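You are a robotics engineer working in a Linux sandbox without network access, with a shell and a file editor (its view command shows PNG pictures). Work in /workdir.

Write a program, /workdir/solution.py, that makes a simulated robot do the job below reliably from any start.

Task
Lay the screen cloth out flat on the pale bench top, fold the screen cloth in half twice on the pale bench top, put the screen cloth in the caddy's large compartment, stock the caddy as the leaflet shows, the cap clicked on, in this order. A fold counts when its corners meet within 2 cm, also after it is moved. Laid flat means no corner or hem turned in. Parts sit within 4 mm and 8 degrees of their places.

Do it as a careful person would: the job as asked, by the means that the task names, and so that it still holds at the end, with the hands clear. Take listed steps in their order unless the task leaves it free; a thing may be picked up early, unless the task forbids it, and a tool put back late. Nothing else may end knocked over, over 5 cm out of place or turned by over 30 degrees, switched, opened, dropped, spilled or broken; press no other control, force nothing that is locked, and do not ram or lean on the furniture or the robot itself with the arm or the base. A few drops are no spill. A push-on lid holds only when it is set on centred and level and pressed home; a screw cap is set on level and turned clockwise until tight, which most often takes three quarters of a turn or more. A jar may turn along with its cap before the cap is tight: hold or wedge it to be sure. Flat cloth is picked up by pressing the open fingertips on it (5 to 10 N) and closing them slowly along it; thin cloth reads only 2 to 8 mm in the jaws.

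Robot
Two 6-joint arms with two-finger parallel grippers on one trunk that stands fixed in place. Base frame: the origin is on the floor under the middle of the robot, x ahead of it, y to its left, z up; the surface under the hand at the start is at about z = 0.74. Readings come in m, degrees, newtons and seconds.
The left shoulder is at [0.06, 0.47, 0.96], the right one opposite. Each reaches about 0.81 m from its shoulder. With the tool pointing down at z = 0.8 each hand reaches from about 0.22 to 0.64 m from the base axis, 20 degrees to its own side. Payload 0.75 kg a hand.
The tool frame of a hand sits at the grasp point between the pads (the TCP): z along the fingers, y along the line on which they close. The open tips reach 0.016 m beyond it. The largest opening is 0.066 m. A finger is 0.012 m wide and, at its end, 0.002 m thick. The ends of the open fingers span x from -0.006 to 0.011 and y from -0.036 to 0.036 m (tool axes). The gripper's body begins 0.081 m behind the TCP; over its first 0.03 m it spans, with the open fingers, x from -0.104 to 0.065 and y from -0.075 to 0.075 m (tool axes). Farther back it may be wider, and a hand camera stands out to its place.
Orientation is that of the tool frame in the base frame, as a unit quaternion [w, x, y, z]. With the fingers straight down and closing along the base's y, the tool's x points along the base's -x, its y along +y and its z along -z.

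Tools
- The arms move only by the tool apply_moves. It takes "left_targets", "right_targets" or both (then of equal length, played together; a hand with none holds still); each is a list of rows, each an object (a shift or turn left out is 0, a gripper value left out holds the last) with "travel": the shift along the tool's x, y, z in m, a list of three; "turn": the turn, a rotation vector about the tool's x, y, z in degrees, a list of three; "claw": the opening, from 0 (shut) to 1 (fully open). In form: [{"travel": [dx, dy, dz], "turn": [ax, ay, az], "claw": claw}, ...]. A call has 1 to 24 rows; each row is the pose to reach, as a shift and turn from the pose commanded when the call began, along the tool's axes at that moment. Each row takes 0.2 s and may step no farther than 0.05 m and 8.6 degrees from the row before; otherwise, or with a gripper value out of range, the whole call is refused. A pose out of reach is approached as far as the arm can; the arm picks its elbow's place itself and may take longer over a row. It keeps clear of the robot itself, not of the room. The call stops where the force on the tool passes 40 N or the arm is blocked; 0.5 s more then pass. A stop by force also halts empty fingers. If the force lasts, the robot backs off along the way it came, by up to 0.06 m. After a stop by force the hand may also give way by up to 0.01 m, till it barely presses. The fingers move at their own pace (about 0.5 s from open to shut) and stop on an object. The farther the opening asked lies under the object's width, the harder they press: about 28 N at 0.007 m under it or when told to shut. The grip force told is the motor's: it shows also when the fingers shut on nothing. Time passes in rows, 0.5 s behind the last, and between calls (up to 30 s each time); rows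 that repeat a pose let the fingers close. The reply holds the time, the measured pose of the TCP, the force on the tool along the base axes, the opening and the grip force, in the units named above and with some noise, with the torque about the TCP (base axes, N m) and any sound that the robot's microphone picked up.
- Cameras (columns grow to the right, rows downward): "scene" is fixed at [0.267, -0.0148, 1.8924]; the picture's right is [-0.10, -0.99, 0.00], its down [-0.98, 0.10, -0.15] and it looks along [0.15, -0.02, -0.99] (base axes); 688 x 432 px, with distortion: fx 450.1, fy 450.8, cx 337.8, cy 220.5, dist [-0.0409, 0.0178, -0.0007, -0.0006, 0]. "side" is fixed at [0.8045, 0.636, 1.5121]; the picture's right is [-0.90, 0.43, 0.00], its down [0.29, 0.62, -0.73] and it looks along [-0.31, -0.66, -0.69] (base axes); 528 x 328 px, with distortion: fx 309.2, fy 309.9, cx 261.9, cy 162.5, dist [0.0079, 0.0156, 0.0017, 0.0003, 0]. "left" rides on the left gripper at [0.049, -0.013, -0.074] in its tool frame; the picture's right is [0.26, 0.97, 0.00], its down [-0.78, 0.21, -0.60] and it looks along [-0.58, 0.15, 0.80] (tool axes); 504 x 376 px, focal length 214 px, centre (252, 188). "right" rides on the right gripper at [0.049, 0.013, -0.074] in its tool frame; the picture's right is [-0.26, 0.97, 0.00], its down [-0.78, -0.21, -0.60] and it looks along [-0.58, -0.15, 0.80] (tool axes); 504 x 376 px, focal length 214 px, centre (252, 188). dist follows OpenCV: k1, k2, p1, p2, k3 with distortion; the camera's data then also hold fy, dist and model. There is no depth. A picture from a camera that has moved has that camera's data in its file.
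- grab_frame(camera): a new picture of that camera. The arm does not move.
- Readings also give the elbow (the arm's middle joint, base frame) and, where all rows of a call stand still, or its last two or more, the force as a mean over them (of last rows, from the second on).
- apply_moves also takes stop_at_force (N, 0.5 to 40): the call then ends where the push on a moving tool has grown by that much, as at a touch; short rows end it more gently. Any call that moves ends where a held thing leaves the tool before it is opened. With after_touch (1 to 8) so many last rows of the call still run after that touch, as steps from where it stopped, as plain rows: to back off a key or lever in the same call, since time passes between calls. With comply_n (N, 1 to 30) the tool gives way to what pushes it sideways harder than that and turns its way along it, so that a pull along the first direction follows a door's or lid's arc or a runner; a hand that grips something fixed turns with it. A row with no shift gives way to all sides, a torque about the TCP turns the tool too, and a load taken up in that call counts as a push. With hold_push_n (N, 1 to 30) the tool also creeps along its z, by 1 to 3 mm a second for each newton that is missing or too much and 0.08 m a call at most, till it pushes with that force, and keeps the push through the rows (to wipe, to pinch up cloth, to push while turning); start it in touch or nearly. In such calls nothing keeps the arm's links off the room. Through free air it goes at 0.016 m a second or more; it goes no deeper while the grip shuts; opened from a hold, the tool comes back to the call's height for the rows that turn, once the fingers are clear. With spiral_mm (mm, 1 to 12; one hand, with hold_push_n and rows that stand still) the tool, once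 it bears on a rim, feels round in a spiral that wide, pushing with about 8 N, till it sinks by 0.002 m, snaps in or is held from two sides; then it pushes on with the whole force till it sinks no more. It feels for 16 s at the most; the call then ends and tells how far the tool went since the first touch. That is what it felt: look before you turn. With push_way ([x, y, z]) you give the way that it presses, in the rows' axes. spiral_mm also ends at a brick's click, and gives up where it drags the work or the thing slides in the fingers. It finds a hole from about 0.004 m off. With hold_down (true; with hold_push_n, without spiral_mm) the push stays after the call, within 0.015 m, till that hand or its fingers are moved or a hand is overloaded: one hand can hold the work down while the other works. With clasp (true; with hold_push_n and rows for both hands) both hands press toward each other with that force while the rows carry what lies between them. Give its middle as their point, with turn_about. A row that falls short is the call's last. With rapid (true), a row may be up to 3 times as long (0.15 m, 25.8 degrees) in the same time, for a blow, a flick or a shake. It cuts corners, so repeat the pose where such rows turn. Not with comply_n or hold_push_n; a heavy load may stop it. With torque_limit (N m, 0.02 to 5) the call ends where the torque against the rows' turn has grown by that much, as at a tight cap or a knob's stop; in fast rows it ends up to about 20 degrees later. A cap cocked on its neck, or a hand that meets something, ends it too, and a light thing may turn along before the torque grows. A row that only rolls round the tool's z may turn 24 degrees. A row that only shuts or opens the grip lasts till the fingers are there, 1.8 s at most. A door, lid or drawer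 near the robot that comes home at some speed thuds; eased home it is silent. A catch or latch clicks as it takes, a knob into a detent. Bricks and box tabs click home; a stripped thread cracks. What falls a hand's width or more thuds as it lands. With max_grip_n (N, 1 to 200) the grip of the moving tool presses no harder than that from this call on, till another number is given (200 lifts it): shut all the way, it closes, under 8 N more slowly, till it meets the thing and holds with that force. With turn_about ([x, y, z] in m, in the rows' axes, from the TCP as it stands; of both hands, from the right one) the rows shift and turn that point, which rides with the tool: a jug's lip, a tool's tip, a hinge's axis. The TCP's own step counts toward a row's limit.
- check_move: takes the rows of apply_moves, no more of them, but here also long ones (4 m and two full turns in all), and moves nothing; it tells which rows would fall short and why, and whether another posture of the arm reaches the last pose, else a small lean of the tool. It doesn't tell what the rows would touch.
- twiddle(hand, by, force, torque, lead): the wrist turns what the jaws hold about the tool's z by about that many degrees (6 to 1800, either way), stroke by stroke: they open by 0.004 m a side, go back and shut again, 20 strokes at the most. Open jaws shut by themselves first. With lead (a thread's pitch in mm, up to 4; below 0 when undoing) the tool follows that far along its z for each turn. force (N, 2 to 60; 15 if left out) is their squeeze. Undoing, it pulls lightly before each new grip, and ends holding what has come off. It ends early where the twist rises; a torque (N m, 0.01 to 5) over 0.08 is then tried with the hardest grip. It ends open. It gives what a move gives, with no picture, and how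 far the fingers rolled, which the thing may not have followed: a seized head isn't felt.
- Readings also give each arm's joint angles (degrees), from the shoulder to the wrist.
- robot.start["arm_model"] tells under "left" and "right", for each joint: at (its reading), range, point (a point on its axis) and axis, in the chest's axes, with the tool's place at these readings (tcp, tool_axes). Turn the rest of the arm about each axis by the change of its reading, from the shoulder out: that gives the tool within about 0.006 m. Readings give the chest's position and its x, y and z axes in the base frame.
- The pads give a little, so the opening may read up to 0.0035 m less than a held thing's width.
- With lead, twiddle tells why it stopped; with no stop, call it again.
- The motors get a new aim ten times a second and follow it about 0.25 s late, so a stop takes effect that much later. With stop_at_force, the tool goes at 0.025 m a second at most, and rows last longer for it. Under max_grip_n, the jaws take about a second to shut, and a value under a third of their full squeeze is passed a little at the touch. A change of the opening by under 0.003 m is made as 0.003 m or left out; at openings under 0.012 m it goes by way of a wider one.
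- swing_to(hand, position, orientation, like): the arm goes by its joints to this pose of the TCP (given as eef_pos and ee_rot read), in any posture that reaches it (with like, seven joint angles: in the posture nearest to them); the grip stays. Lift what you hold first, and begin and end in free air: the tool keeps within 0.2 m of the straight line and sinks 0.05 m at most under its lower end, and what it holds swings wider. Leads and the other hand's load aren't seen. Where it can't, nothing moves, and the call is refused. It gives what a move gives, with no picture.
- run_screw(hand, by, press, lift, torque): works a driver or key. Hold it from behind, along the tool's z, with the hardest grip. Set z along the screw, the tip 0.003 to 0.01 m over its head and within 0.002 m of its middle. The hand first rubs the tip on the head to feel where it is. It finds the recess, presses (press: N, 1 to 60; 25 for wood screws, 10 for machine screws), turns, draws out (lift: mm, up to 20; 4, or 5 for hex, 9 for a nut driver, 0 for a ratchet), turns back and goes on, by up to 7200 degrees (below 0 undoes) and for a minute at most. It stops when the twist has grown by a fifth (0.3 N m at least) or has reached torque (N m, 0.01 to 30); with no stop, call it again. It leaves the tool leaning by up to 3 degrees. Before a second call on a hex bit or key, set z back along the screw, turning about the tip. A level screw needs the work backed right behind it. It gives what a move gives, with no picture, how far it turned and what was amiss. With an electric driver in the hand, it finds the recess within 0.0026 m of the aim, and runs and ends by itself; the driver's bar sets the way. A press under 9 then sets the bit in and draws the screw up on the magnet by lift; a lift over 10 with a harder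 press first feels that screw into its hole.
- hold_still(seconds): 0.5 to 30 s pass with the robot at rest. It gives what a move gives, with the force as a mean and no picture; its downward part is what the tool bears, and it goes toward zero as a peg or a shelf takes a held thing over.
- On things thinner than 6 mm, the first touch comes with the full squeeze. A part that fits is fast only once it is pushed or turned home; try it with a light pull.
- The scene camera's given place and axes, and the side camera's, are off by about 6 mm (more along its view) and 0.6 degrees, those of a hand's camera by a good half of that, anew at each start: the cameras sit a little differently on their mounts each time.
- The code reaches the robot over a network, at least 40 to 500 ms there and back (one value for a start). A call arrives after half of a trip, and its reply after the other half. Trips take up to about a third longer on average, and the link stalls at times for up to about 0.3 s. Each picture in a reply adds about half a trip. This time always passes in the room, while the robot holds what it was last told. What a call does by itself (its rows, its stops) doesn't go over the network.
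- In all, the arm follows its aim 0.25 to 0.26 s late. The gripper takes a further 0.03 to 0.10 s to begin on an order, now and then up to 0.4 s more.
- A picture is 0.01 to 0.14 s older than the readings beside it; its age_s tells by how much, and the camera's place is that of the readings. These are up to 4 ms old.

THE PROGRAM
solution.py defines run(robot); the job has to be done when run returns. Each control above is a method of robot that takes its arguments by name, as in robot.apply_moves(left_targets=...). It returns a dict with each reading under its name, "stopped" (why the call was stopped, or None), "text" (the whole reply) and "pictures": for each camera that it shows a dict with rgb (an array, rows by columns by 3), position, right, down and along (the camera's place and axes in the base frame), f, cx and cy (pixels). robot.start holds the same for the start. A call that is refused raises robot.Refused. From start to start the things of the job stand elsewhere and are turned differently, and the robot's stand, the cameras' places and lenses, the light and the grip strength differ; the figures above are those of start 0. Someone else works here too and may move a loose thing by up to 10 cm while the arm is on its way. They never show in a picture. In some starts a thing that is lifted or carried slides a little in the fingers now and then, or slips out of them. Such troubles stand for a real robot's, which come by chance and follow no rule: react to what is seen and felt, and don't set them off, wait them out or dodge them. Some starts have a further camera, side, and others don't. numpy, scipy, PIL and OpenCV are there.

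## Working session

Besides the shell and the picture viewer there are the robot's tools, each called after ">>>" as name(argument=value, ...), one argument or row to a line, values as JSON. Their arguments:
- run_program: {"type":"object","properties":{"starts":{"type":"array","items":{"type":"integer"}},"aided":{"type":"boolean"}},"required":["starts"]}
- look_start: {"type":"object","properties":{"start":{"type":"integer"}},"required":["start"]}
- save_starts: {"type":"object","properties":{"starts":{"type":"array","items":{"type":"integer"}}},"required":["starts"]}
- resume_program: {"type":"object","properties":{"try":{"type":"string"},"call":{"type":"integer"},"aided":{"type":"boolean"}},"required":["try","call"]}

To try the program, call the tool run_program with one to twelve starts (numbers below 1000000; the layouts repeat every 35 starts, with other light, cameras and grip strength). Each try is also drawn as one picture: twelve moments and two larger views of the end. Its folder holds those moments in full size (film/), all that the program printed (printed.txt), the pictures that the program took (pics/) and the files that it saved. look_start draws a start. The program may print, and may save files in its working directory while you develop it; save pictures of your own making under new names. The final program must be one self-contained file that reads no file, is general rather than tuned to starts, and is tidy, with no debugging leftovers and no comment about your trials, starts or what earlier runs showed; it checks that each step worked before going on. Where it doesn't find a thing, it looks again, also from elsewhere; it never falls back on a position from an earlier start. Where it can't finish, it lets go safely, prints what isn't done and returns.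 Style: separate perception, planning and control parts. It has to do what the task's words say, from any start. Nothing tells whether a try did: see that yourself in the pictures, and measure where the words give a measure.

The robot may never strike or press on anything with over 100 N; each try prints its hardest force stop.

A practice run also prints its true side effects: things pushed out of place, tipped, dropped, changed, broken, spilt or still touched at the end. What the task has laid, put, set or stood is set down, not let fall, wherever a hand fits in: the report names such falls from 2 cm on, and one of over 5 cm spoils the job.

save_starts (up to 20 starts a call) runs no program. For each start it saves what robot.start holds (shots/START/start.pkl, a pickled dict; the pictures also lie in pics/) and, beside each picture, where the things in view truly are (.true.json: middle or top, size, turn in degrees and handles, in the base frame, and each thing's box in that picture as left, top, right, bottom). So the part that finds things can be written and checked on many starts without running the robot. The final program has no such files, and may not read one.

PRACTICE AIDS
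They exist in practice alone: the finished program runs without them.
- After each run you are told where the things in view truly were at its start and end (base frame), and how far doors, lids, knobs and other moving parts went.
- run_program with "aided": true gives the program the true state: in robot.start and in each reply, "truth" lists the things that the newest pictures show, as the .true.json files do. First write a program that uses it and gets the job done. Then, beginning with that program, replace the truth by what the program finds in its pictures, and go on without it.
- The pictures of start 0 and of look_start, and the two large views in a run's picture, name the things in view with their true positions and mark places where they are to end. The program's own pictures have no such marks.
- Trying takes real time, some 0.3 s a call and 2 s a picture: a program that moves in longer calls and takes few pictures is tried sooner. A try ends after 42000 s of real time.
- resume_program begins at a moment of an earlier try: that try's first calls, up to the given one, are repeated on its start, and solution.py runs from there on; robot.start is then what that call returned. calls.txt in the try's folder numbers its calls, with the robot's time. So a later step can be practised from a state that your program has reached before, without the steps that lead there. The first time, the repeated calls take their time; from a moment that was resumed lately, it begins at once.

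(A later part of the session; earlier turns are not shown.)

>>> run_program(
  starts=[182,183,184,185,186,187,188,189,190,191,192,193],
  aided=true,
)

```text
start 182: the program ran to its end; ended at 4651 s after 1854 calls; force stops 0; side effects: none; picture: runs/115_start182/film.png
truly, at the start (base frame, m): screen cloth middle [0.461, 0.15, 0.759], its own corners [[0.574, 0.163, 0.753], [0.499, 0.197, 0.741], [0.378, 0.23, 0.741], [0.488, 0.053, 0.748]], 26% lying open; pale bench top top [0.595, -0.09, 0.74], turned 90.0 degrees; caddy's large compartment top [0.414, -0.385, 0.744], turned -90.0 degrees; screen cleaner middle [0.367, 0.367, 0.799], turned -87.0 degrees; dusting brush middle [0.28, 0.235, 0.8], turned -90.0 degrees; swab tube middle [0.355, 0.059, 0.785], turned -14.0 degrees; air bulb middle [0.34, 0.272, 0.801], turned -26.0 degrees; pump cap middle [0.32, -0.019, 0.755], turned 44.0 degrees; supplies tray middle [0.28, 0.23, 0.749], turned -90.0 degrees; cleaning caddy middle [0.45, -0.385, 0.758], turned -90.0 degrees
truly, at the end (base frame, m): screen cloth middle [0.419, -0.379, 0.749], its own corners [[0.49, -0.307, 0.754], [0.484, -0.317, 0.762], [0.493, -0.314, 0.746], [0.488, -0.312, 0.752]], 26% lying open; pale bench top top [0.595, -0.09, 0.74], turned 90.0 degrees; caddy's large compartment top [0.414, -0.385, 0.744], turned -90.0 degrees; screen cleaner middle [0.553, -0.309, 0.803], turned -147.0 degrees; dusting brush middle [0.553, -0.356, 0.8], turned 149.0 degrees; swab tube middle [0.554, -0.4, 0.789], turned 2.0 degrees; air bulb middle [0.552, -0.457, 0.805], turned -87.0 degrees; pump cap middle [0.553, -0.309, 0.852], turned 7.0 degrees; supplies tray middle [0.28, 0.23, 0.749], turned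 -90.0 degrees
The job is done.

start 183: the program ran to its end; ended at 1184 s after 598 calls; force stops 0; side effects: none; picture: runs/115_start183/film.png
truly, at the start (base frame, m): screen cloth middle [0.482, 0.129, 0.761], its own corners [[0.588, 0.13, 0.752], [0.52, 0.164, 0.741], [0.427, 0.138, 0.741], [0.501, 0.018, 0.776]], 23% lying open; pale bench top top [0.595, -0.19, 0.74], turned 90.0 degrees; caddy's large compartment top [0.414, -0.485, 0.744], turned -90.0 degrees; screen cleaner middle [0.449, 0.195, 0.799], turned -136.0 degrees; dusting brush middle [0.28, 0.135, 0.8], turned -90.0 degrees; swab tube middle [0.308, 0.28, 0.785], turned 4.0 degrees; air bulb middle [0.377, 0.016, 0.801], turned 172.0 degrees; pump cap middle [0.275, 0.024, 0.759], turned -177.0 degrees; supplies tray middle [0.28, 0.13, 0.749], turned -90.0 degrees
truly, at the end (base frame, m): screen cloth middle [0.412, -0.478, 0.748], its own corners [[0.478, -0.401, 0.749], [0.474, -0.409, 0.755], [0.478, -0.406, 0.746], [0.472, -0.402, 0.748]], 26% lying open; pale bench top top [0.595, -0.19, 0.74], turned 90.0 degrees; caddy's large compartment top [0.414, -0.485, 0.744], turned -90.0 degrees; screen cleaner middle [0.553, -0.408, 0.803], turned 167.0 degrees; dusting brush middle [0.553, -0.457, 0.8], turned -104.0 degrees; swab tube middle [0.554, -0.5, 0.789], turned -161.0 degrees; air bulb middle [0.553, -0.556, 0.805], turned 153.0 degrees; pump cap middle [0.553, -0.408, 0.852], turned 88.0 degrees; supplies tray middle [0.28, 0.13, 0.749], turned -90.0 degrees
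The job is done.

start 184: the program ran to its end; ended at 1496 s after 697 calls; force stops 0; side effects: none; picture: runs/115_start184/film.png
truly, at the start (base frame, m): screen cloth middle [0.482, 0.122, 0.765], its own corners [[0.576, 0.095, 0.748], [0.532, 0.139, 0.741], [0.448, 0.236, 0.741], [0.488, 0.082, 0.766]], 21% lying open; pale bench top top [0.645, -0.14, 0.74], turned 90.0 degrees; caddy's large compartment top [0.464, -0.435, 0.744], turned -90.0 degrees; screen cleaner middle [0.533, 0.258, 0.799], turned -3.0 degrees; dusting brush middle [0.317, 0.164, 0.8], turned -85.0 degrees; swab tube middle [0.294, 0.215, 0.789], turned 2.0 degrees; air bulb middle [0.461, 0.013, 0.801], turned -131.0 degrees; pump cap middle [0.401, 0.096, 0.755], turned -105.0 degrees; supplies tray middle [0.317, 0.159, 0.749], turned -85.0 degrees
truly, at the end (base frame, m): screen cloth middle [0.461, -0.43, 0.748], its own corners [[0.524, -0.357, 0.755], [0.515, -0.352, 0.758], [0.518, -0.35, 0.749], [0.52, -0.354, 0.747]], 26% lying open; pale bench top top [0.645, -0.14, 0.74], turned 90.0 degrees; caddy's large compartment top [0.464, -0.435, 0.744], turned -90.0 degrees; screen cleaner middle [0.602, -0.359, 0.803], turned -77.0 degrees; dusting brush middle [0.603, -0.406, 0.8], turned -100.0 degrees; swab tube middle [0.603, -0.45, 0.789], turned 0.0 degrees; air bulb middle [0.603, -0.506, 0.805], turned -161.0 degrees; pump cap middle [0.602, -0.359, 0.852], turned -164.0 degrees; supplies tray middle [0.317, 0.159, 0.749], turned -85.0 degrees
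The job is done.

start 185: the program ran to its end; ended at 5463 s after 2285 calls; force stops 0; side effects: none; picture: runs/115_start185/film.png
truly, at the start (base frame, m): screen cloth middle [0.474, 0.214, 0.756], its own corners [[0.576, 0.226, 0.75], [0.52, 0.238, 0.741], [0.42, 0.309, 0.741], [0.487, 0.138, 0.745]], 24% lying open; pale bench top top [0.645, -0.14, 0.74], turned 90.0 degrees; caddy's large compartment top [0.464, -0.435, 0.744], turned -90.0 degrees; screen cleaner middle [0.282, 0.184, 0.799], turned -47.0 degrees; dusting brush middle [0.343, 0.186, 0.8], turned -90.0 degrees; swab tube middle [0.377, 0.003, 0.785], turned 53.0 degrees; air bulb middle [0.323, 0.283, 0.805], turned 165.0 degrees; pump cap middle [0.426, 0.105, 0.755], turned -147.0 degrees; supplies tray middle [0.343, 0.181, 0.749], turned -90.0 degrees; cleaning caddy middle [0.5, -0.435, 0.758], turned -90.0 degrees
truly, at the end (base frame, m): screen cloth middle [0.463, -0.077, 0.743], its own corners [[0.586, 0.027, 0.751], [0.461, -0.239, 0.744], [0.458, -0.241, 0.745], [0.583, 0.025, 0.741]], 51% lying open; pale bench top top [0.645, -0.14, 0.74], turned 90.0 degrees; caddy's large compartment top [0.464, -0.435, 0.744], turned -90.0 degrees; screen cleaner middle [0.282, 0.184, 0.799], turned -47.0 degrees; dusting brush middle [0.343, 0.186, 0.8], turned -90.0 degrees; swab tube middle [0.346, 0.415, 0.785], turned 98.0 degrees; air bulb middle [0.323, 0.283, 0.805], turned 165.0 degrees; pump cap middle [0.425, 0.415, 0.755], turned -29.0 degrees; supplies tray middle [0.343, 0.181, 0.749], turned -90.0 degrees

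start 186: the program ran to its end; ended at 5249 s after 2208 calls; force stops 0; side effects: none; picture: runs/115_start186/film.png
truly, at the start (base frame, m): screen cloth middle [0.579, 0.223, 0.762], its own corners [[0.665, 0.24, 0.75], [0.604, 0.257, 0.741], [0.519, 0.227, 0.754], [0.619, 0.107, 0.741]], 18% lying open; pale bench top top [0.645, -0.09, 0.74], turned 90.0 degrees; caddy's large compartment top [0.464, -0.385, 0.744], turned -90.0 degrees; screen cleaner middle [0.52, 0.083, 0.799], turned -132.0 degrees; dusting brush middle [0.33, 0.235, 0.8], turned -90.0 degrees; swab tube middle [0.308, 0.333, 0.789], turned -118.0 degrees; air bulb middle [0.362, 0.023, 0.801], turned 88.0 degrees; pump cap middle [0.455, 0.286, 0.755], turned 101.0 degrees; supplies tray middle [0.33, 0.23, 0.749], turned -90.0 degrees; cleaning caddy middle [0.5, -0.385, 0.758], turned -90.0 degrees
truly, at the end (base frame, m): screen cloth middle [0.424, -0.036, 0.745], its own corners [[0.503, 0.009, 0.741], [0.494, 0.034, 0.741], [0.518, 0.0, 0.743], [0.514, -0.003, 0.748]], 28% lying open; pale bench top top [0.645, -0.09, 0.74], turned 90.0 degrees; caddy's large compartment top [0.464, -0.385, 0.744], turned -90.0 degrees; screen cleaner middle [0.528, 0.467, 0.799], turned -83.0 degrees; dusting brush middle [0.33, 0.235, 0.8], turned -90.0 degrees; swab tube middle [0.308, 0.333, 0.789], turned -118.0 degrees; air bulb middle [0.366, 0.468, 0.801], turned 140.0 degrees; pump cap middle [0.455, 0.286, 0.755], turned 101.0 degrees; supplies tray middle [0.33, 0.23, 0.749], turned -90.0 degrees

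start 187: the program ran to its end; ended at 5331 s after 2321 calls; force stops 0; side effects: none; picture: runs/115_start187/film.png
truly, at the start (base frame, m): screen cloth middle [0.503, 0.07, 0.759], its own corners [[0.599, 0.104, 0.755], [0.54, 0.095, 0.741], [0.407, 0.105, 0.743], [0.541, -0.035, 0.742]], 24% lying open; pale bench top top [0.645, -0.14, 0.74], turned 90.0 degrees; caddy's large compartment top [0.464, -0.435, 0.744], turned -90.0 degrees; screen cleaner middle [0.412, 0.32, 0.799], turned 67.0 degrees; dusting brush middle [0.33, 0.185, 0.8], turned -90.0 degrees; swab tube middle [0.43, 0.211, 0.785], turned -136.0 degrees; air bulb middle [0.306, -0.098, 0.801], turned 3.0 degrees; pump cap middle [0.275, 0.187, 0.755], turned 57.0 degrees; supplies tray middle [0.33, 0.18, 0.749], turned -90.0 degrees; cleaning caddy middle [0.5, -0.435, 0.758], turned -90.0 degrees
truly, at the end (base frame, m): screen cloth middle [0.425, -0.114, 0.742], its own corners [[0.574, -0.252, 0.742], [0.548, 0.027, 0.741], [0.277, 0.027, 0.741], [0.286, -0.261, 0.746]], 98% lying open; pale bench top top [0.645, -0.14, 0.74], turned 90.0 degrees; caddy's large compartment top [0.464, -0.435, 0.744], turned -90.0 degrees; screen cleaner middle [0.412, 0.32, 0.799], turned 67.0 degrees; dusting brush middle [0.33, 0.185, 0.8], turned -90.0 degrees; swab tube middle [0.481, 0.414, 0.785], turned -120.0 degrees; air bulb middle [0.317, 0.415, 0.801], turned 3.0 degrees; pump cap middle [0.275, 0.187, 0.755], turned 57.0 degrees; cleaning caddy middle [0.5, -0.435, 0.758], turned -90.0 degrees; caddy leaflet middle [0.811, -0.152, 0.873], turned -95.0 degrees; supplies tray middle [0.33, 0.18, 0.749], turned -90.0 degrees; grey barrel plug middle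 [0.53, -0.608, 0.745], turned 90.0 degrees

start 188: the program ran to its end; ended at 5231 s after 2032 calls; force stops 0; side effects: none; picture: runs/115_start188/film.png
truly, at the start (base frame, m): screen cloth middle [0.449, 0.064, 0.76], its own corners [[0.562, 0.034, 0.748], [0.526, 0.066, 0.741], [0.411, 0.156, 0.741], [0.365, -0.052, 0.756]], 31% lying open; pale bench top top [0.645, -0.19, 0.74], turned 90.0 degrees; caddy's large compartment top [0.464, -0.485, 0.744], turned -90.0 degrees; screen cleaner middle [0.316, 0.168, 0.803], turned -154.0 degrees; dusting brush middle [0.326, 0.107, 0.8], turned -91.0 degrees; swab tube middle [0.415, 0.219, 0.785], turned -88.0 degrees; air bulb middle [0.552, -0.05, 0.801], turned -76.0 degrees; pump cap middle [0.551, 0.15, 0.755], turned 159.0 degrees; supplies tray middle [0.326, 0.102, 0.749], turned -91.0 degrees
truly, at the end (base frame, m): screen cloth middle [0.421, -0.183, 0.742], its own corners [[0.286, -0.028, 0.741], [0.316, -0.311, 0.749], [0.546, -0.346, 0.746], [0.571, -0.059, 0.749]], 92% lying open; pale bench top top [0.645, -0.19, 0.74], turned 90.0 degrees; caddy's large compartment top [0.464, -0.485, 0.744], turned -90.0 degrees; screen cleaner middle [0.314, 0.173, 0.803], turned -155.0 degrees; dusting brush middle [0.323, 0.112, 0.8], turned -92.0 degrees; swab tube middle [0.415, 0.219, 0.785], turned -88.0 degrees; air bulb middle [0.548, 0.365, 0.801], turned -61.0 degrees; pump cap middle [0.55, 0.244, 0.755], turned 162.0 degrees; supplies tray middle [0.322, 0.107, 0.749], turned -92.0 degrees

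start 189: the program ran to its end; ended at 3317 s after 1401 calls; force stops 1, the hardest at 40 N; side effects: none; picture: runs/115_start189/film.png
truly, at the start (base frame, m): screen cloth middle [0.519, 0.09, 0.757], its own corners [[0.632, 0.109, 0.747], [0.574, 0.131, 0.741], [0.459, 0.155, 0.741], [0.518, -0.058, 0.755]], 33% lying open; pale bench top top [0.645, -0.14, 0.74], turned 90.0 degrees; caddy's large compartment top [0.464, -0.435, 0.744], turned -90.0 degrees; screen cleaner middle [0.312, 0.353, 0.799], turned -164.0 degrees; dusting brush middle [0.318, 0.165, 0.8], turned -92.0 degrees; swab tube middle [0.295, 0.08, 0.789], turned -117.0 degrees; air bulb middle [0.409, 0.056, 0.801], turned 52.0 degrees; pump cap middle [0.501, 0.192, 0.755], turned 163.0 degrees; supplies tray middle [0.317, 0.16, 0.749], turned -92.0 degrees
truly, at the end (base frame, m): screen cloth middle [0.46, -0.431, 0.748], its own corners [[0.522, -0.355, 0.746], [0.52, -0.356, 0.745], [0.529, -0.361, 0.756], [0.525, -0.357, 0.755]], 26% lying open; pale bench top top [0.645, -0.14, 0.74], turned 90.0 degrees; caddy's large compartment top [0.464, -0.435, 0.744], turned -90.0 degrees; screen cleaner middle [0.603, -0.359, 0.803], turned 106.0 degrees; dusting brush middle [0.603, -0.406, 0.8], turned -108.0 degrees; swab tube middle [0.603, -0.45, 0.789], turned -100.0 degrees; air bulb middle [0.603, -0.507, 0.805], turned -1.0 degrees; pump cap middle [0.603, -0.359, 0.852], turned 151.0 degrees; supplies tray middle [0.317, 0.16, 0.749], turned -92.0 degrees
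The job is done.

start 190: the program ran to its end; ended at 4491 s after 2030 calls; force stops 0; side effects: none; picture: runs/115_start190/film.png
truly, at the start (base frame, m): screen cloth middle [0.544, 0.108, 0.761], its own corners [[0.654, 0.12, 0.746], [0.589, 0.147, 0.741], [0.501, 0.196, 0.741], [0.56, 0.063, 0.765]], 26% lying open; pale bench top top [0.645, -0.14, 0.74], turned 90.0 degrees; caddy's large compartment top [0.464, -0.435, 0.744], turned -90.0 degrees; screen cleaner middle [0.395, 0.246, 0.799], turned 92.0 degrees; dusting brush middle [0.33, 0.185, 0.8], turned -90.0 degrees; swab tube middle [0.311, 0.237, 0.789], turned 68.0 degrees; air bulb middle [0.486, 0.224, 0.801], turned 28.0 degrees; pump cap middle [0.509, -0.031, 0.755], turned -147.0 degrees; supplies tray middle [0.33, 0.18, 0.749], turned -90.0 degrees
truly, at the end (base frame, m): screen cloth middle [0.461, -0.427, 0.748], its own corners [[0.523, -0.351, 0.75], [0.523, -0.351, 0.746], [0.526, -0.359, 0.758], [0.523, -0.352, 0.752]], 26% lying open; pale bench top top [0.645, -0.14, 0.74], turned 90.0 degrees; caddy's large compartment top [0.464, -0.435, 0.744], turned -90.0 degrees; screen cleaner middle [0.602, -0.359, 0.803], turned 69.0 degrees; dusting brush middle [0.603, -0.407, 0.8], turned -100.0 degrees; swab tube middle [0.603, -0.451, 0.789], turned 68.0 degrees; air bulb middle [0.602, -0.507, 0.805], turned -23.0 degrees; pump cap middle [0.602, -0.359, 0.852], turned 32.0 degrees; supplies tray middle [0.33, 0.18, 0.749], turned -90.0 degrees
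The job is done.

start 191: the program ran to its end; ended at 5258 s after 2052 calls; force stops 0; side effects: none; picture: runs/115_start191/film.png
truly, at the start (base frame, m): screen cloth middle [0.55, 0.122, 0.759], its own corners [[0.661, 0.113, 0.746], [0.61, 0.147, 0.741], [0.466, 0.17, 0.742], [0.537, -0.005, 0.773]], 28% lying open; pale bench top top [0.645, -0.19, 0.74], turned 90.0 degrees; caddy's large compartment top [0.464, -0.485, 0.744], turned -90.0 degrees; screen cleaner middle [0.504, 0.196, 0.799], turned -27.0 degrees; dusting brush middle [0.306, 0.123, 0.8], turned -90.0 degrees; swab tube middle [0.43, -0.054, 0.785], turned -78.0 degrees; air bulb middle [0.461, 0.066, 0.801], turned -179.0 degrees; pump cap middle [0.509, -0.047, 0.755], turned -10.0 degrees; supplies tray middle [0.306, 0.118, 0.749], turned -90.0 degrees
truly, at the end (base frame, m): screen cloth middle [0.422, -0.026, 0.748], its own corners [[0.41, 0.047, 0.741], [0.452, 0.073, 0.741], [0.525, -0.008, 0.75], [0.522, -0.004, 0.75]], 32% lying open; pale bench top top [0.645, -0.19, 0.74], turned 90.0 degrees; caddy's large compartment top [0.464, -0.485, 0.744], turned -90.0 degrees; screen cleaner middle [0.506, 0.365, 0.799], turned 33.0 degrees; dusting brush middle [0.306, 0.123, 0.8], turned -90.0 degrees; swab tube middle [0.325, 0.365, 0.785], turned 0.0 degrees; air bulb middle [0.402, 0.277, 0.767], turned -147.0 degrees; pump cap middle [0.607, 0.304, 0.755], turned -26.0 degrees; supplies tray middle [0.306, 0.118, 0.749], turned -90.0 degrees

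start 192: the program ran to its end; ended at 173 s after 80 calls; force stops 0; side effects: none; picture: runs/115_start192/film.png
truly, at the start (base frame, m): screen cloth middle [0.498, 0.191, 0.757], its own corners [[0.613, 0.16, 0.756], [0.559, 0.209, 0.741], [0.435, 0.287, 0.746], [0.409, 0.077, 0.749]], 30% lying open; pale bench top top [0.645, -0.09, 0.74], turned 90.0 degrees; caddy's large compartment top [0.464, -0.385, 0.744], turned -90.0 degrees; screen cleaner middle [0.488, 0.049, 0.799], turned 48.0 degrees; dusting brush middle [0.33, 0.235, 0.8], turned -90.0 degrees; swab tube middle [0.362, 0.051, 0.785], turned 152.0 degrees; air bulb middle [0.431, 0.303, 0.801], turned -142.0 degrees; pump cap middle [0.274, 0.293, 0.755], turned -122.0 degrees; supplies tray middle [0.33, 0.23, 0.749], turned -90.0 degrees
truly, at the end (base frame, m): screen cloth middle [0.498, 0.191, 0.757], its own corners [[0.613, 0.16, 0.756], [0.559, 0.209, 0.741], [0.435, 0.287, 0.746], [0.409, 0.077, 0.749]], 30% lying open; pale bench top top [0.645, -0.09, 0.74], turned 90.0 degrees; caddy's large compartment top [0.464, -0.385, 0.744], turned -90.0 degrees; screen cleaner middle [0.488, 0.049, 0.799], turned 48.0 degrees; dusting brush middle [0.33, 0.235, 0.8], turned -90.0 degrees; swab tube middle [0.362, 0.051, 0.785], turned 152.0 degrees; air bulb middle [0.431, 0.303, 0.801], turned -142.0 degrees; pump cap middle [0.274, 0.293, 0.755], turned -122.0 degrees; supplies tray middle [0.33, 0.23, 0.749], turned -90.0 degrees
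Stopped: the cameras could not be calibrated on the bench top.
Not done: lay the cloth out flat; fold it in half; fold it in half again; make its corners meet; put it in the caddy; put the screen cleaner in its place; put the pump cap in its place; put the dusting brush in its place; put the swab tube in its place; put the air bulb in its place.

start 193: the program ran to its end; ended at 5395 s after 2122 calls; force stops 0; side effects: none; picture: runs/115_start193/film.png
truly, at the start (base frame, m): screen cloth middle [0.55, 0.182, 0.757], its own corners [[0.665, 0.164, 0.752], [0.611, 0.192, 0.741], [0.502, 0.275, 0.741], [0.504, 0.053, 0.742]], 30% lying open; pale bench top top [0.695, -0.09, 0.74], turned 90.0 degrees; caddy's large compartment top [0.514, -0.385, 0.744], turned -90.0 degrees; screen cleaner middle [0.561, 0.044, 0.799], turned -12.0 degrees; dusting brush middle [0.368, 0.259, 0.8], turned -90.0 degrees; swab tube middle [0.471, 0.228, 0.785], turned 160.0 degrees; air bulb middle [0.368, 0.158, 0.805], turned -90.0 degrees; pump cap middle [0.473, -0.036, 0.755], turned 38.0 degrees; supplies tray middle [0.368, 0.254, 0.749], turned -90.0 degrees
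truly, at the end (base frame, m): screen cloth middle [0.463, -0.026, 0.742], its own corners [[0.594, 0.136, 0.745], [0.605, -0.144, 0.741], [0.331, -0.183, 0.741], [0.305, 0.107, 0.741]], 100% lying open; pale bench top top [0.695, -0.09, 0.74], turned 90.0 degrees; caddy's large compartment top [0.514, -0.385, 0.744], turned -90.0 degrees; screen cleaner middle [0.558, 0.384, 0.799], turned 63.0 degrees; dusting brush middle [0.368, 0.259, 0.8], turned -90.0 degrees; swab tube middle [0.476, 0.462, 0.785], turned -170.0 degrees; air bulb middle [0.356, 0.464, 0.801], turned -45.0 degrees; pump cap middle [0.637, 0.461, 0.755], turned 52.0 degrees; cleaning caddy middle [0.55, -0.385, 0.758], turned -90.0 degrees; caddy leaflet middle [0.891, -0.076, 0.873], turned -90.0 degrees; supplies tray middle [0.368, 0.254, 0.749], turned -90.0 degrees
```

```bash
cd /workdir/dev; cat sum6.py; python3 sum6.py 115 | cut -c1-900
```

```text
# whole history: sum6.py RUN [v]
import sys,glob,re
V=len(sys.argv)>2
for d in sorted(glob.glob('/workdir/runs/%s_start*'%sys.argv[1]),key=lambda s:int(s.split('start')[1])):
    out=[]; act=''; gap=[]
    if V and d.split('start')[1] not in sys.argv[2:] and sys.argv[2]!='v': continue
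    for l in open(d+'/log.txt'):
        if re.match(r'\S*(Error|Trouble|Mishap)',l): out.append(l.strip()[:70])
        m=re.match(r'\[(\d+) t(\d+)\] (.*)',l)
        if not m: continue
        r=m[3]
        if r.startswith('DID'):
            w=r.split(); act+={'shallow':'S','deep':'D','strip':'1:','pull':'p','slide':'sl'}.get(w[1],w[1])+(w[2][0] if w[1] in('shallow','deep') else '')
        elif k:=re.match('MISHAP (fold it in half again|fold it in half|put it in the caddy|make its corners) (.*)',r):
            if 'does not lie' not in k[2]: out.append('X%s(%s)'%({21:'F2',15:'F1',19:'C',16:'E'}[len(k[1])],k[2][-28:]))
        elif r.startswith('MISHAP'): act+='X'
        elif (k:=re.match(r'f(\d+) area ([\d.]+) .*miss \[(.*)\] *(FLAT)?',r)):
            a=float(k[2])
            if V: out.append('%s%s%.0f%s%s'%('#%s:'%k[1] if int(k[1])%10==0 else '',act,100*a,'/%.0f'%max(map(float,k[3].split(','))) if a>0.9 else '','F' if k[4] else ''))
            act=''
        elif k:=re.match(r'RISE (\S+) true (\[.*?\]|None)',r):
            if float(r.split()[-1])<0.5: out.append('%sr%s(%s)'%(act,k[1].split('.')[0],'%.0f'%max(eval(k[2])) if eval(k[2]) else ''))
        elif r.startswith('SPREAD'): out.append('sp%.0f'%float(r.split()[1]))
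        elif r.startswith('LAYERS'): gap.append(re.search(r'max (\d+)',r)[1])
        elif k:=re.match(r'f\d+ corners .* gaps \[(.*)\] open',r): g=sorted(map(int,k[1].split(',')))
        elif k:=re.match('STEP (.*) (True|False)',r):
            n={'lay':'FLAT','put':'C','mak':'E'}.get(k[1][:3],'F2' if 'again' in k[1] else 'F1')
            out.append('%s@%s'%(n,m[2]) if n=='FLAT' else '%s%s%s'%(n,'+' if k[2]=='True' else '-',g[1] if n=='F1' else '>'.join(gap))); gap=[]
        elif r.startswith(('AGAIN','ALL STOCKED','END')): out.append(r[:60]+'@'+m[2])
    print(d.split('start')[1],'|',' '.join(out))
182 | FLAT@887 F1-75 FLAT@1603 F1+20 F2+23 r23(24) E-23>23 FLAT@3249 F1+17 F2-47 FLAT@3880 F1+10 F2+17 r6(18) E+18>18 sp12 C+19>19 END [] real 7069@4650
183 | FLAT@546 F1+6 F2+13 r8(10) E+13>13 sp8 C+11>11 END [] real 1678@1184
184 | FLAT@869 F1+14 F2+14 r12(13) E+14>14 sp11 C+13>13 END [] real 2102@1495
185 | FLAT@1328 F1-23 FLAT@1461 F1+6 F2+19 E-21>21 FLAT@2968 F1-19 FLAT@5425 F1-11
186 | FLAT@2107 F1+16 F2-42 FLAT@2870 F1+15 XF2(he first fold has been upset) FLAT@4293 F1+5 F2+19 E-20>20 FLAT@5157 F1+5 F2-43
187 | FLAT@916 F1+12 F2+17 E-17>17 FLAT@1522 F1+8 XF2(ay to do that with the cloth) XF2(ay to do that with the cloth) XF2(ay to do that with the cloth) XF2(ay to do that with the cloth) FLAT@2293 F1+3 XF2(ay to do that with the cloth) XF2(ay to do that with the cloth) XF2(ay to do that with the cloth) XF2(ay to do that with the cloth) FLAT@2672 F1+6 F2+15 E-42>42 FLAT@4119 F1+16 F2-44 FLAT@4740 F1+10 F2+14 E-17>17
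188 | FLAT@576 F1-23 FLAT@2064 F1+6 F2+8 E-8>8
189 | FLAT@1834 F1+5 F2+11 E-11>11 FLAT@2524 F1+21 F2+15 r11(11) E+14>14 sp6 C+15>15 END [] real 4822@3317
190 | FLAT@894 F1+10 F2-126 FLAT@2003 F1+9 F2-25 FLAT@3150 F1-12 FLAT@3798 F1+7 F2+10 r11(13) E+12>12 sp9 C+15>15 END [] real 6976@4490
191 | FLAT@698 F1+21 XF2(he first fold has been upset) FLAT@2099 F1-20 FLAT@3190 F1+10 F2+26 E-33>33 FLAT@3762 F1+7 XF2(ay to do that with the cloth) XF2(ay to do that with the cloth) XF2(ay to do that with the cloth) XF2(ay to do that with the cloth) FLAT@4599 F1+15 F2-65 FLAT@5092 F1+5 F2-128
192 | <run_path>.Trouble: the cameras could not be calibrated on the bench t END ['lay the cloth out flat', 'fold it in half', 'fold it i@173
193 | FLAT@730 F1+6 F2-50 FLAT@1482 F1+13 F2+21 XE(rs have not caught the cloth) XE(rs have not caught the cloth) XE(rs have not caught the cloth) E-21>21>23>50>50 FLAT@3158 F1+5 F2+12 E-12>12 FLAT@3752 F1+8 F2-43 FLAT@4928 F1+24 F2-48
```

```bash
cd /workdir; cat runs/115_start192/log.txt | cut -c1-300 | head -20; cat src/21_calibration.py
```

```text
[80 t173] TROUBLE Traceback (most recent call last):
  File "solution.py", line 3580, in run
    bench = find_bench(rig, get_ready(rig))
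                            ~~~~~~~~~^^^^^
  File "solution.py", line 3012, in get_ready
    raise Trouble("the cameras could not be calibrated on the bench top")
<run_path>.Trouble: the cameras could not be calibrated on the bench top

[80 t173] END ['lay the cloth out flat', 'fold it in half', 'fold it in half again', 'make its corners meet', 'put it in the caddy', 'put the screen cleaner in its place', 'put the pump cap in its place', 'put the dusting brush in its place', 'put the swab tube in its place', 'put the air bulb in it
[80 t173] real 234.6079878807068


# ======================================================================================
# Perception: calibration of the arms and cameras on the grain of the bench top
# ======================================================================================

def finger_outline():
    """Points on the outline of the open fingertips in tool axes, and points just beyond them."""
    points, beyond = [], []
    for sign in (-1, 1):
        back, front = np.array([-0.0011, sign * 0.033, 0.0148]), np.array([0.0087, sign * 0.033, 0.0148])
        edges = [(back, front - back, np.linspace(0.2, 0.8, 5)),
                 (back, np.array([0.18, 0, 1]), -np.linspace(0.002, 0.02, 8)),
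                 (front + [0, sign * 0.0021, 0], np.array([0.21, sign * 0.41, -1]), np.linspace(0.002, 0.02, 8))]
        for origin, way, steps in edges:
            points += [origin + step * way for step in steps]
            beyond += [origin + step * way - sign * 1e-4 * unit(way) for step in steps]
    return np.array(points), np.array(beyond)


def see_fingers(side, views):
    """The edge pixels and normals of the open fingertips in a hand's pictures."""
    grey = blur(np.percentile([view.rgb.mean(2) for view in views], 75, axis=0), 0.8)
    points, beyond = finger_outline()
    shift = np.zeros(3)
    project = lambda places, move: views[0].project(places, Pose(CAMERA_PLACE[side] + move, CAMERA_AXES[side]))
    for reach in (20, 12, 6, 3):
        pixels = project(points, shift)
        normals = normals_of(pixels, project(beyond, shift))
        edges, strength = find_edges(grey, pixels, normals, reach)
        good = strength > 3
        misfit = lambda move: np.r_[((project(points, move) - edges) * normals).sum(1)[good], move / 0.01]
        shift = least_squares(misfit, shift, loss="soft_l1", f_scale=reach / 6, x_scale=0.001).x
    return points[good], edges[good], normals[good]


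class GrainMap:
    """The wood grain as the scene camera sees it, for telling where a hand's camera is."""
    CELL = 0.002
    BANDS = ((2.0, 10.0), (1.0, 6.0))

    def __init__(self, scene):
        self.origin = scene.pose.place
        self.grid = Grid(np.array([0.1, -0.9]), np.array([0.96, 0.66]), self.CELL)
        shade, self.valid = self.from_above(scene, self.grid, scene.pose)
        self.grain = {band: self.band_pass(shade, self.valid, (0.8 * band[0], band[1])) for band in self.BANDS}

    @staticmethod
    def from_above(view, grid, pose):
        if "grain" not in view.cache:
            view.cache["grain"] = (blur(np.log(view.rgb.astype(np.float32).sum(2) + 10), 0.6),
                                   shrink(wood_mask(view), 2).astype(np.float32))
        pixels = grid.pixels(view, pose=pose)
        return remap(view.cache["grain"][0], pixels), remap(view.cache["grain"][1], pixels) > 0.99

    @staticmethod
    def band_pass(shade, valid, band):
        weight = valid.astype(np.float32)
        fine, wide = (blur(shade * weight, sigma) / (blur(weight, sigma) + 1e-6) for sigma in band)
        return np.clip(fine - wide, -0.05, 0.05) * weight

    def window(self, pose, radius):
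        """The part of the map round what a hand's camera looks at."""
        middle = self.grid.index(pose.place + 0.08 * pose.axes[:, 2])
        low = np.clip(middle - radius / self.CELL, 0, np.array(self.grid.shape) - 40).astype(int)
        high = np.clip(middle + radius / self.CELL, low + 40, self.grid.shape).astype(int)
        return Grid(self.grid.place(high - 1), self.grid.place(low), self.CELL), np.s_[low[0]:high[0], low[1]:high[1]]

    def search(self, view, pose):
        """The camera poses, up to about ten degrees from the given one, that fit the grain best."""
        grid, part = self.window(pose, 0.3)
        halve = lambda layer: cv2.resize(layer.astype(np.float32), None, fx=0.5, fy=0.5, interpolation=cv2.INTER_AREA)
        margin, found = 14, []
        grain = cv2.copyMakeBorder(halve(self.grain[self.BANDS[0]][part]), *[margin] * 4, cv2.BORDER_CONSTANT)
        for turn in itertools.product((-4.5, 0, 4.5), (-4.5, 0, 4.5), np.arange(-10.5, 11, 3.5)):
            turn = np.radians(turn)
            guess = Pose(pose.place - 0.1 * np.cross(UP, turn), turn_matrix(turn) @ pose.axes)
            shade, valid = self.from_above(view, grid, guess)
            patch = halve(self.band_pass(shade, valid, self.BANDS[0]))
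            energy = (patch ** 2).sum() * np.maximum(cv2.matchTemplate(grain ** 2, halve(valid), cv2.TM_CCORR), 0)
            match = cv2.matchTemplate(grain, patch, cv2.TM_CCORR) / np.sqrt(energy + 1e-6)
            best = np.array(np.unravel_index(match.argmax(), match.shape)) - margin
            found.append((match.max(), guess.shifted(at_height(-2 * self.CELL * best, 0))))
        return [guess for _, guess in sorted(found, key=lambda item: -item[0])[:3]]

    def register(self, view, pose, bands=BANDS):
        """Refine a camera's pose on the grain. None if too little of the bench is in view."""
        grid, part = self.window(pose, 0.36)
        prior, first, result = np.diag([0.02 ** -2] * 3 + [0.1 ** -2] * 3), pose, None
        for band in bands:
            grain = self.grain[band][part]
            slopes = -np.dstack(np.gradient(grain)) / self.CELL
            for _ in range(7):
                shade, valid = self.from_above(view, grid, pose)
                valid &= self.valid[part]
                used = shrink(valid, 2)
                if used.sum() < 2500:
                    return None
                known, seen = grain[used], self.band_pass(shade, valid, band)[used]
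                error = seen * np.sqrt((known @ known) / (seen @ seen + 1e-12)) - known
                places = at_height(grid.xy[used], BENCH_Z)
                noise = 1.5 * np.median(abs(error)) + 1e-6
                weight = 1 / (noise ** 2 + error ** 2 / 4) / (8 * np.pi * band[0] ** 2)
                weight /= 1 + (length(places - pose.place) / 0.35) ** 4
                jacobian = self.sensitivity(slopes[used], places - pose.place)
                weighted = jacobian.T * weight
                hessian = weighted @ jacobian + prior
                step = 1.5 * np.linalg.solve(hessian, weighted @ error - prior @ pose_difference(pose, first))
                pose = pose_moved(pose, step)
                if length(step[:3]) < 1e-4 and length(step[3:]) < 4e-4:
                    break
            by_scene = np.linalg.solve(hessian, weighted @ self.sensitivity(slopes[used], places - self.origin))
            match = (known @ seen) / np.sqrt((known @ known) * (seen @ seen) + 1e-12)
            result = Fix(view, pose, np.linalg.inv(hessian), by_scene, match)
        return result

    @staticmethod
    def sensitivity(slopes, rays):
        """How the grain seen along the rays changes as their camera shifts and turns."""
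        by_shift = np.c_[slopes, -(slopes * rays[:, :2]).sum(1) / rays[:, 2]]
        return np.c_[by_shift, np.cross(rays, by_shift)]


@dataclass
class Fix:
    """Where a hand's camera was for one picture, as told by the grain."""
    view: View
    pose: Pose
    covariance: np.ndarray
    by_scene: np.ndarray          # how the pose depends on the scene camera's
    match: float


def pose_difference(pose, other):
    return np.r_[pose.place - other.place, turn_vector(pose.axes @ other.axes.T)]


def pose_moved(pose, step):
    return Pose(pose.place + step[:3], turn_matrix(step[3:]) @ pose.axes)


def fit_errors(errors, fixes, fingers, scene_offset):
    """Fit the arms' errors in place; return the scene camera's correction and the misfit of each fix."""
    floor = np.diag([0.0004] * 3 + [0.0008] * 3) ** 2
    whiten = {side: [np.linalg.inv(np.linalg.cholesky(fix.covariance + floor)) for fix in fixes[side]] for side in fixes}
    scene_spread, count = np.array([0.007, 0.007, 0.012, 0.011, 0.011, 0.011]), len(ArmErrors.SPREAD)

    def arm_misfits(side, values, scene_step):
        arm = ArmErrors(side, values)
        return [w @ (pose_difference(fix.pose, arm.camera_pose(fix.view.joints)) + fix.by_scene @ scene_step)
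                for fix, w in zip(fixes[side], whiten[side])]

    def misfit(x):
        parts = [(scene_offset + x[:6]) / scene_spread]
        for side, values in zip(fixes, x[6:].reshape(-1, count)):
            points, edges, normals = fingers[side]
            seen = fixes[side][0].view.project(points, ArmErrors(side, values).camera_on_hand())
            parts += arm_misfits(side, values, x[:6]) + [((seen - edges) * normals).sum(1) / 0.7, values / ArmErrors.SPREAD]
        return np.concatenate(parts)

    start = np.concatenate([np.zeros(6)] + [errors[side].values for side in fixes])
    scale = np.concatenate([scene_spread] + [ArmErrors.SPREAD] * len(fixes))
    x = least_squares(misfit, start, loss="soft_l1", f_scale=2.0, x_scale=scale, max_nfev=12).x
    for side, values in zip(fixes, x[6:].reshape(-1, count)):
        errors[side].values = values
    return x[:6], {side: length(np.array(arm_misfits(side, errors[side].values, x[:6]))) for side in fixes}


def calibrate(scene, views, errors):
    """Correct the scene view's pose and the arms' errors from the hands' views; return the worst arm's misfit."""
    given, grain = scene.pose, GrainMap(scene)
    fingers = {side: see_fingers(side, views[side]) for side in SIDES}
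    trusted = lambda fix: fix is not None and fix.match > 0.55
    for side in SIDES:
        fixes = []
        for view in views[side]:
            guess = errors[side].camera_pose(view.joints)
            for fix in fixes[-1:]:
                guess = pose_moved(guess, pose_difference(fix.pose, errors[side].camera_pose(fix.view.joints)))
            tries = list(filter(trusted, [grain.register(view, guess)]))
            if len(fixes) < 2 or not tries or tries[0].match < 0.7:
                tries += filter(trusted, (grain.register(view, pose) for pose in grain.search(view, guess)))
            if tries:
                fixes.append(max(tries, key=lambda fix: fix.match))
                if len(fixes) <= 3:
                    fit_errors(errors, {side: fixes}, fingers, np.zeros(6))
        if len(fixes) < 4:
            return np.inf
        views = {**views, side: fixes}
    fixes = views
    for round_number in range(2):
        step, misfits = fit_errors(errors, fixes, fingers, pose_difference(scene.pose, given))
        scene.pose = pose_moved(scene.pose, step)
        if round_number == 0:
            grain = GrainMap(scene)
            again = lambda side, fix: grain.register(fix.view, errors[side].camera_pose(fix.view.joints), grain.BANDS[1:])
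            fixes = {side: [new for new in (again(side, fix) for fix in fixes[side]) if trusted(new)] for side in SIDES}
            if min(len(found) for found in fixes.values()) < 4:
                return np.inf
    return max(np.median(values) for values in misfits.values())
```

```bash
cd /workdir/dev; ls ../runs/115_start192/pics/*.png | xargs -n1 basename | tr '\n' ' '; rm -f ../view/a.png; python3 z.py 3 '115_start192/pics/00[5-7]_scene.png' '115_start192/pics/01*_left.png' '115_start192/pics/03*_right.png'
```

```text
000_left.png 000_right.png 000_scene.png 000_side.png 005_scene.png 006_scene.png 007_scene.png 009_left.png 012_left.png 014_left.png 017_left.png 021_left.png 023_left.png 026_left.png 030_left.png 034_right.png 036_right.png 039_right.png 041_right.png 044_right.png 046_right.png 049_right.png 053_right.png 057_left.png 059_left.png 062_left.png 064_left.png 068_left.png 071_left.png 073_left.png 077_left.png 081_right.png 083_right.png 086_right.png 088_right.png 091_right.png 093_right.png 095_right.png 099_right.png 
```

View /workdir/view/a.png

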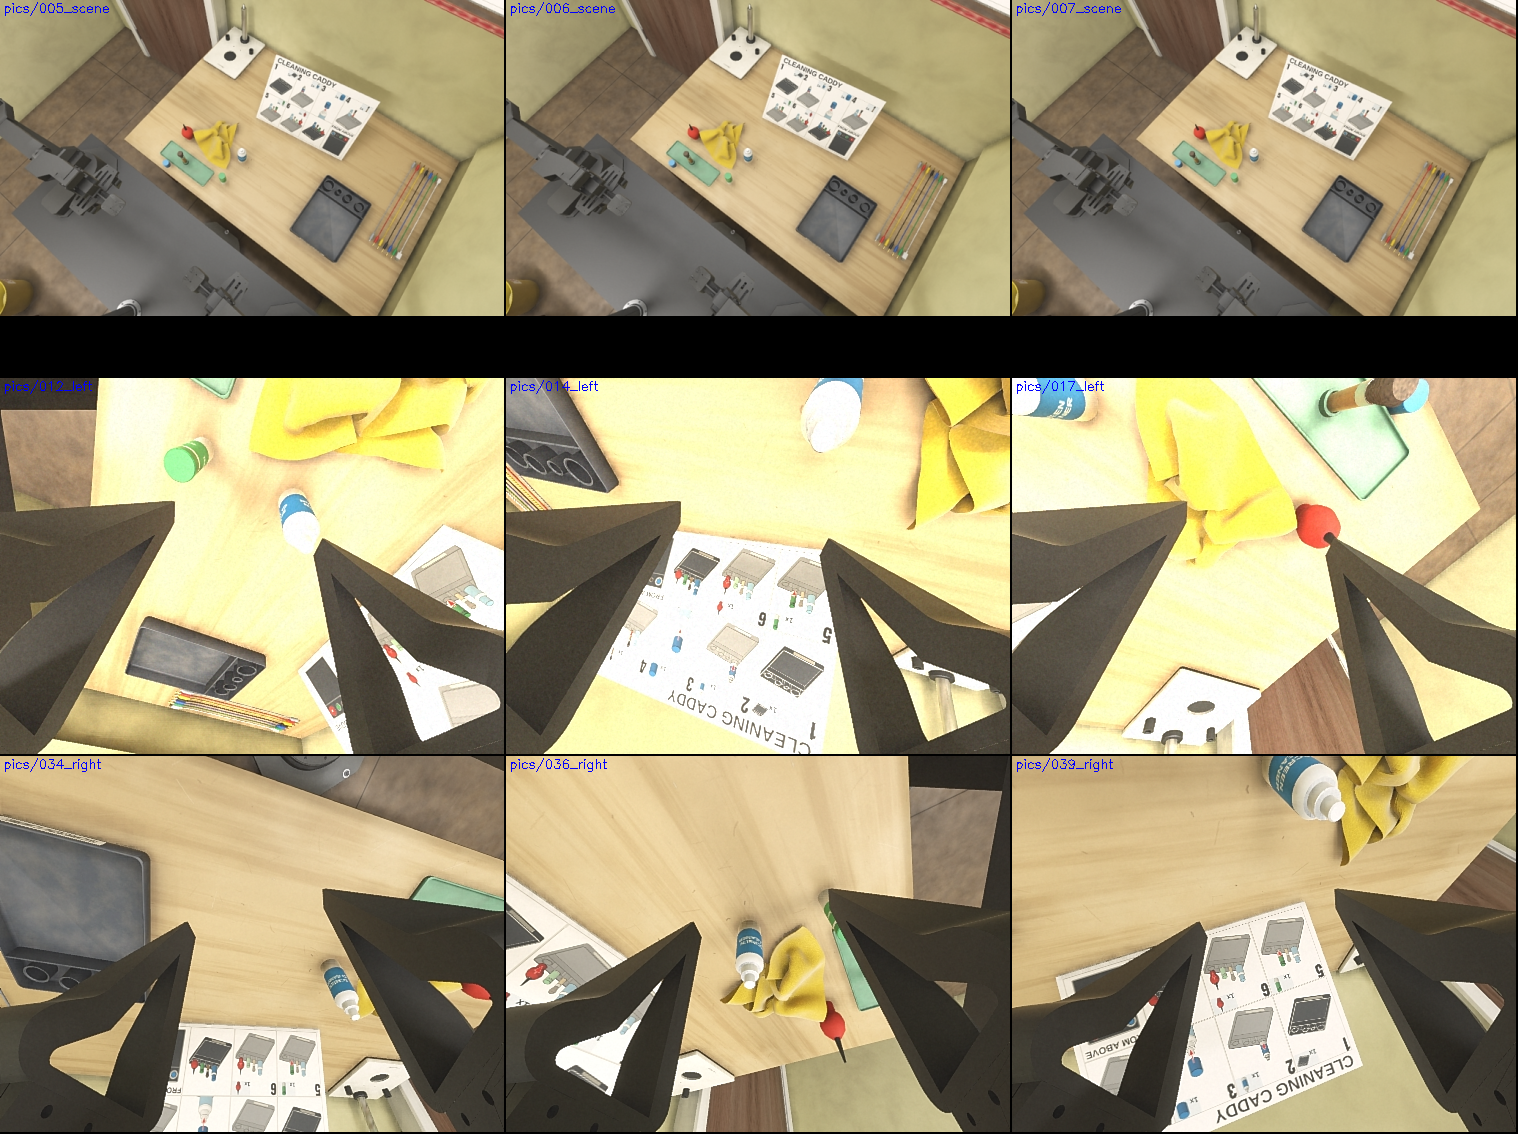

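```bash
cd /workdir/dev; cat >> off.py <<'E'
def hand(d,n,side,E=None,width=0.066):
    p='%s/pics/%03d_%s'%(d,n,side)
    v=S.View({**json.load(open(p+'.json')),'rgb':getattr(S,'unclipped',lambda x:x)(np.array(Image.open(p+'.png').convert('RGB'),np.float32))})
    axes=v.pose.axes@S.CAMERA_AXES[side].T; v.joints=S.inverse(side,S.Pose(v.pose.place-axes@S.CAMERA_PLACE[side],axes))
    E=E or S.ArmErrors(side); v.pose,v.hidden=E.camera_pose(v.joints),S.finger_mask(v,E.camera_on_hand(),width); return v
def numbers(d,cam): return sorted(int(f.split('/')[-1].split('_')[0]) for f in glob.glob(d+'/pics/*_%s.png'%cam))[1:]
E
cat > b1.py <<'E'
from off import *
import collections
np.set_printoptions(precision=2)
R=[]; seen=set()
for d in glob.glob('/workdir/shots/[0-9]*')+glob.glob('/workdir/runs/*_start*'):
    s=int(d.split('/')[-1].split('start')[-1])
    if s in seen: continue
    try:
        for c in ('scene','left','right'):
            a=np.array(Image.open(d+'/pics/000_%s.png'%c).convert('RGB'))[::3,::3].reshape(-1,3).astype(float)
            w=a[(a[:,1]>100)&(a[:,0]>a[:,2]*1.2)&(a[:,0]<a[:,2]*2.1)&(a[:,0]>=a[:,1])]
            if len(w)>200: R.append((round((w[:,0]>250).mean(),2),np.median(w,0).tolist(),s,c))
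        seen.add(s)
    except FileNotFoundError: pass
print(len(seen))
for r in sorted(R,key=lambda r:-r[1][1])[:22]: print(r)
print('dark')
for r in sorted(R,key=lambda r:r[1][1])[:6]: print(r)
d='/workdir/runs/115_start192'
for n in numbers(d,'left')[:8]:
    v=hand(d,n,'left'); a=v.rgb[~v.hidden]; print(n,S.wood_colour(v),S.wood_mask(v).mean(),(a>250).mean(0),np.median(a,0))
E
python3 b1.py
```

```text
89
(np.float64(0.4), [246.0, 225.0, 171.0], 33, 'right')
(np.float64(0.46), [248.0, 220.0, 163.0], 519, 'left')
(np.float64(0.32), [240.0, 219.0, 166.0], 536, 'right')
(np.float64(0.11), [234.0, 210.0, 159.0], 186, 'left')
(np.float64(0.04), [226.0, 209.0, 167.0], 29, 'left')
(np.float64(0.03), [228.0, 209.0, 154.0], 193, 'left')
(np.float64(0.01), [216.0, 208.0, 161.0], 524, 'left')
(np.float64(0.01), [222.0, 205.0, 166.0], 501, 'left')
(np.float64(0.01), [225.0, 204.0, 155.0], 8, 'left')
(np.float64(0.0), [213.0, 202.0, 153.0], 526, 'left')
(np.float64(0.0), [222.0, 201.0, 155.0], 20, 'right')
(np.float64(0.0), [225.0, 201.0, 152.0], 1, 'right')
(np.float64(0.0), [225.0, 200.0, 152.0], 1, 'left')
(np.float64(0.0), [218.0, 199.0, 151.0], 525, 'right')
(np.float64(0.01), [228.0, 198.0, 148.0], 502, 'left')
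(np.float64(0.0), [223.0, 197.0, 150.0], 514, 'right')
(np.float64(0.03), [222.0, 197.0, 143.0], 6, 'left')
(np.float64(0.01), [223.0, 197.0, 144.0], 539, 'left')
(np.float64(0.0), [211.0, 197.0, 149.0], 527, 'left')
(np.float64(0.08), [225.0, 197.0, 144.0], 188, 'left')
(np.float64(0.13), [230.0, 196.0, 144.0], 21, 'left')
(np.float64(0.01), [220.0, 196.0, 140.0], 171, 'right')
dark
(np.float64(0.0), [139.0, 112.0, 80.0], 509, 'scene')
(np.float64(0.0), [126.0, 113.0, 87.0], 513, 'scene')
(np.float64(0.0), [125.0, 113.0, 86.0], 19, 'left')
(np.float64(0.0), [152.0, 124.0, 90.0], 4, 'scene')
(np.float64(0.0), [155.0, 125.0, 88.0], 183, 'scene')
(np.float64(0.0), [144.0, 126.0, 92.0], 24, 'right')
9 [0.06 0.12 4.66] 0.5502733451536643 [0.5  0.53 0.07] [251. 251. 188.]
12 [0.03 0.33 5.52] 0.3318716227625802 [0.62 0.46 0.04] [253. 248. 170.]
14 [0.03 0.34 5.53] 0.3693642350557244 [0.73 0.6  0.18] [254. 253. 184.]
17 [0.1  0.17 4.59] 0.34420381627828434 [0.64 0.6  0.05] [253. 253. 186.]
21 [0.15 0.3  4.7 ] 0.22213779128672745 [0.68 0.65 0.06] [254. 253. 195.]
23 [0.09 0.18 4.57] 0.2816827085444107 [0.67 0.7  0.09] [254. 254. 212.]
26 [0.11 0.22 4.63] 0.2875823201621074 [0.7  0.74 0.12] [254. 254. 218.]
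30 [0.06 0.13 4.6 ] 0.6675584684228302 [0.55 0.53 0.04] [252. 252. 183.]
```

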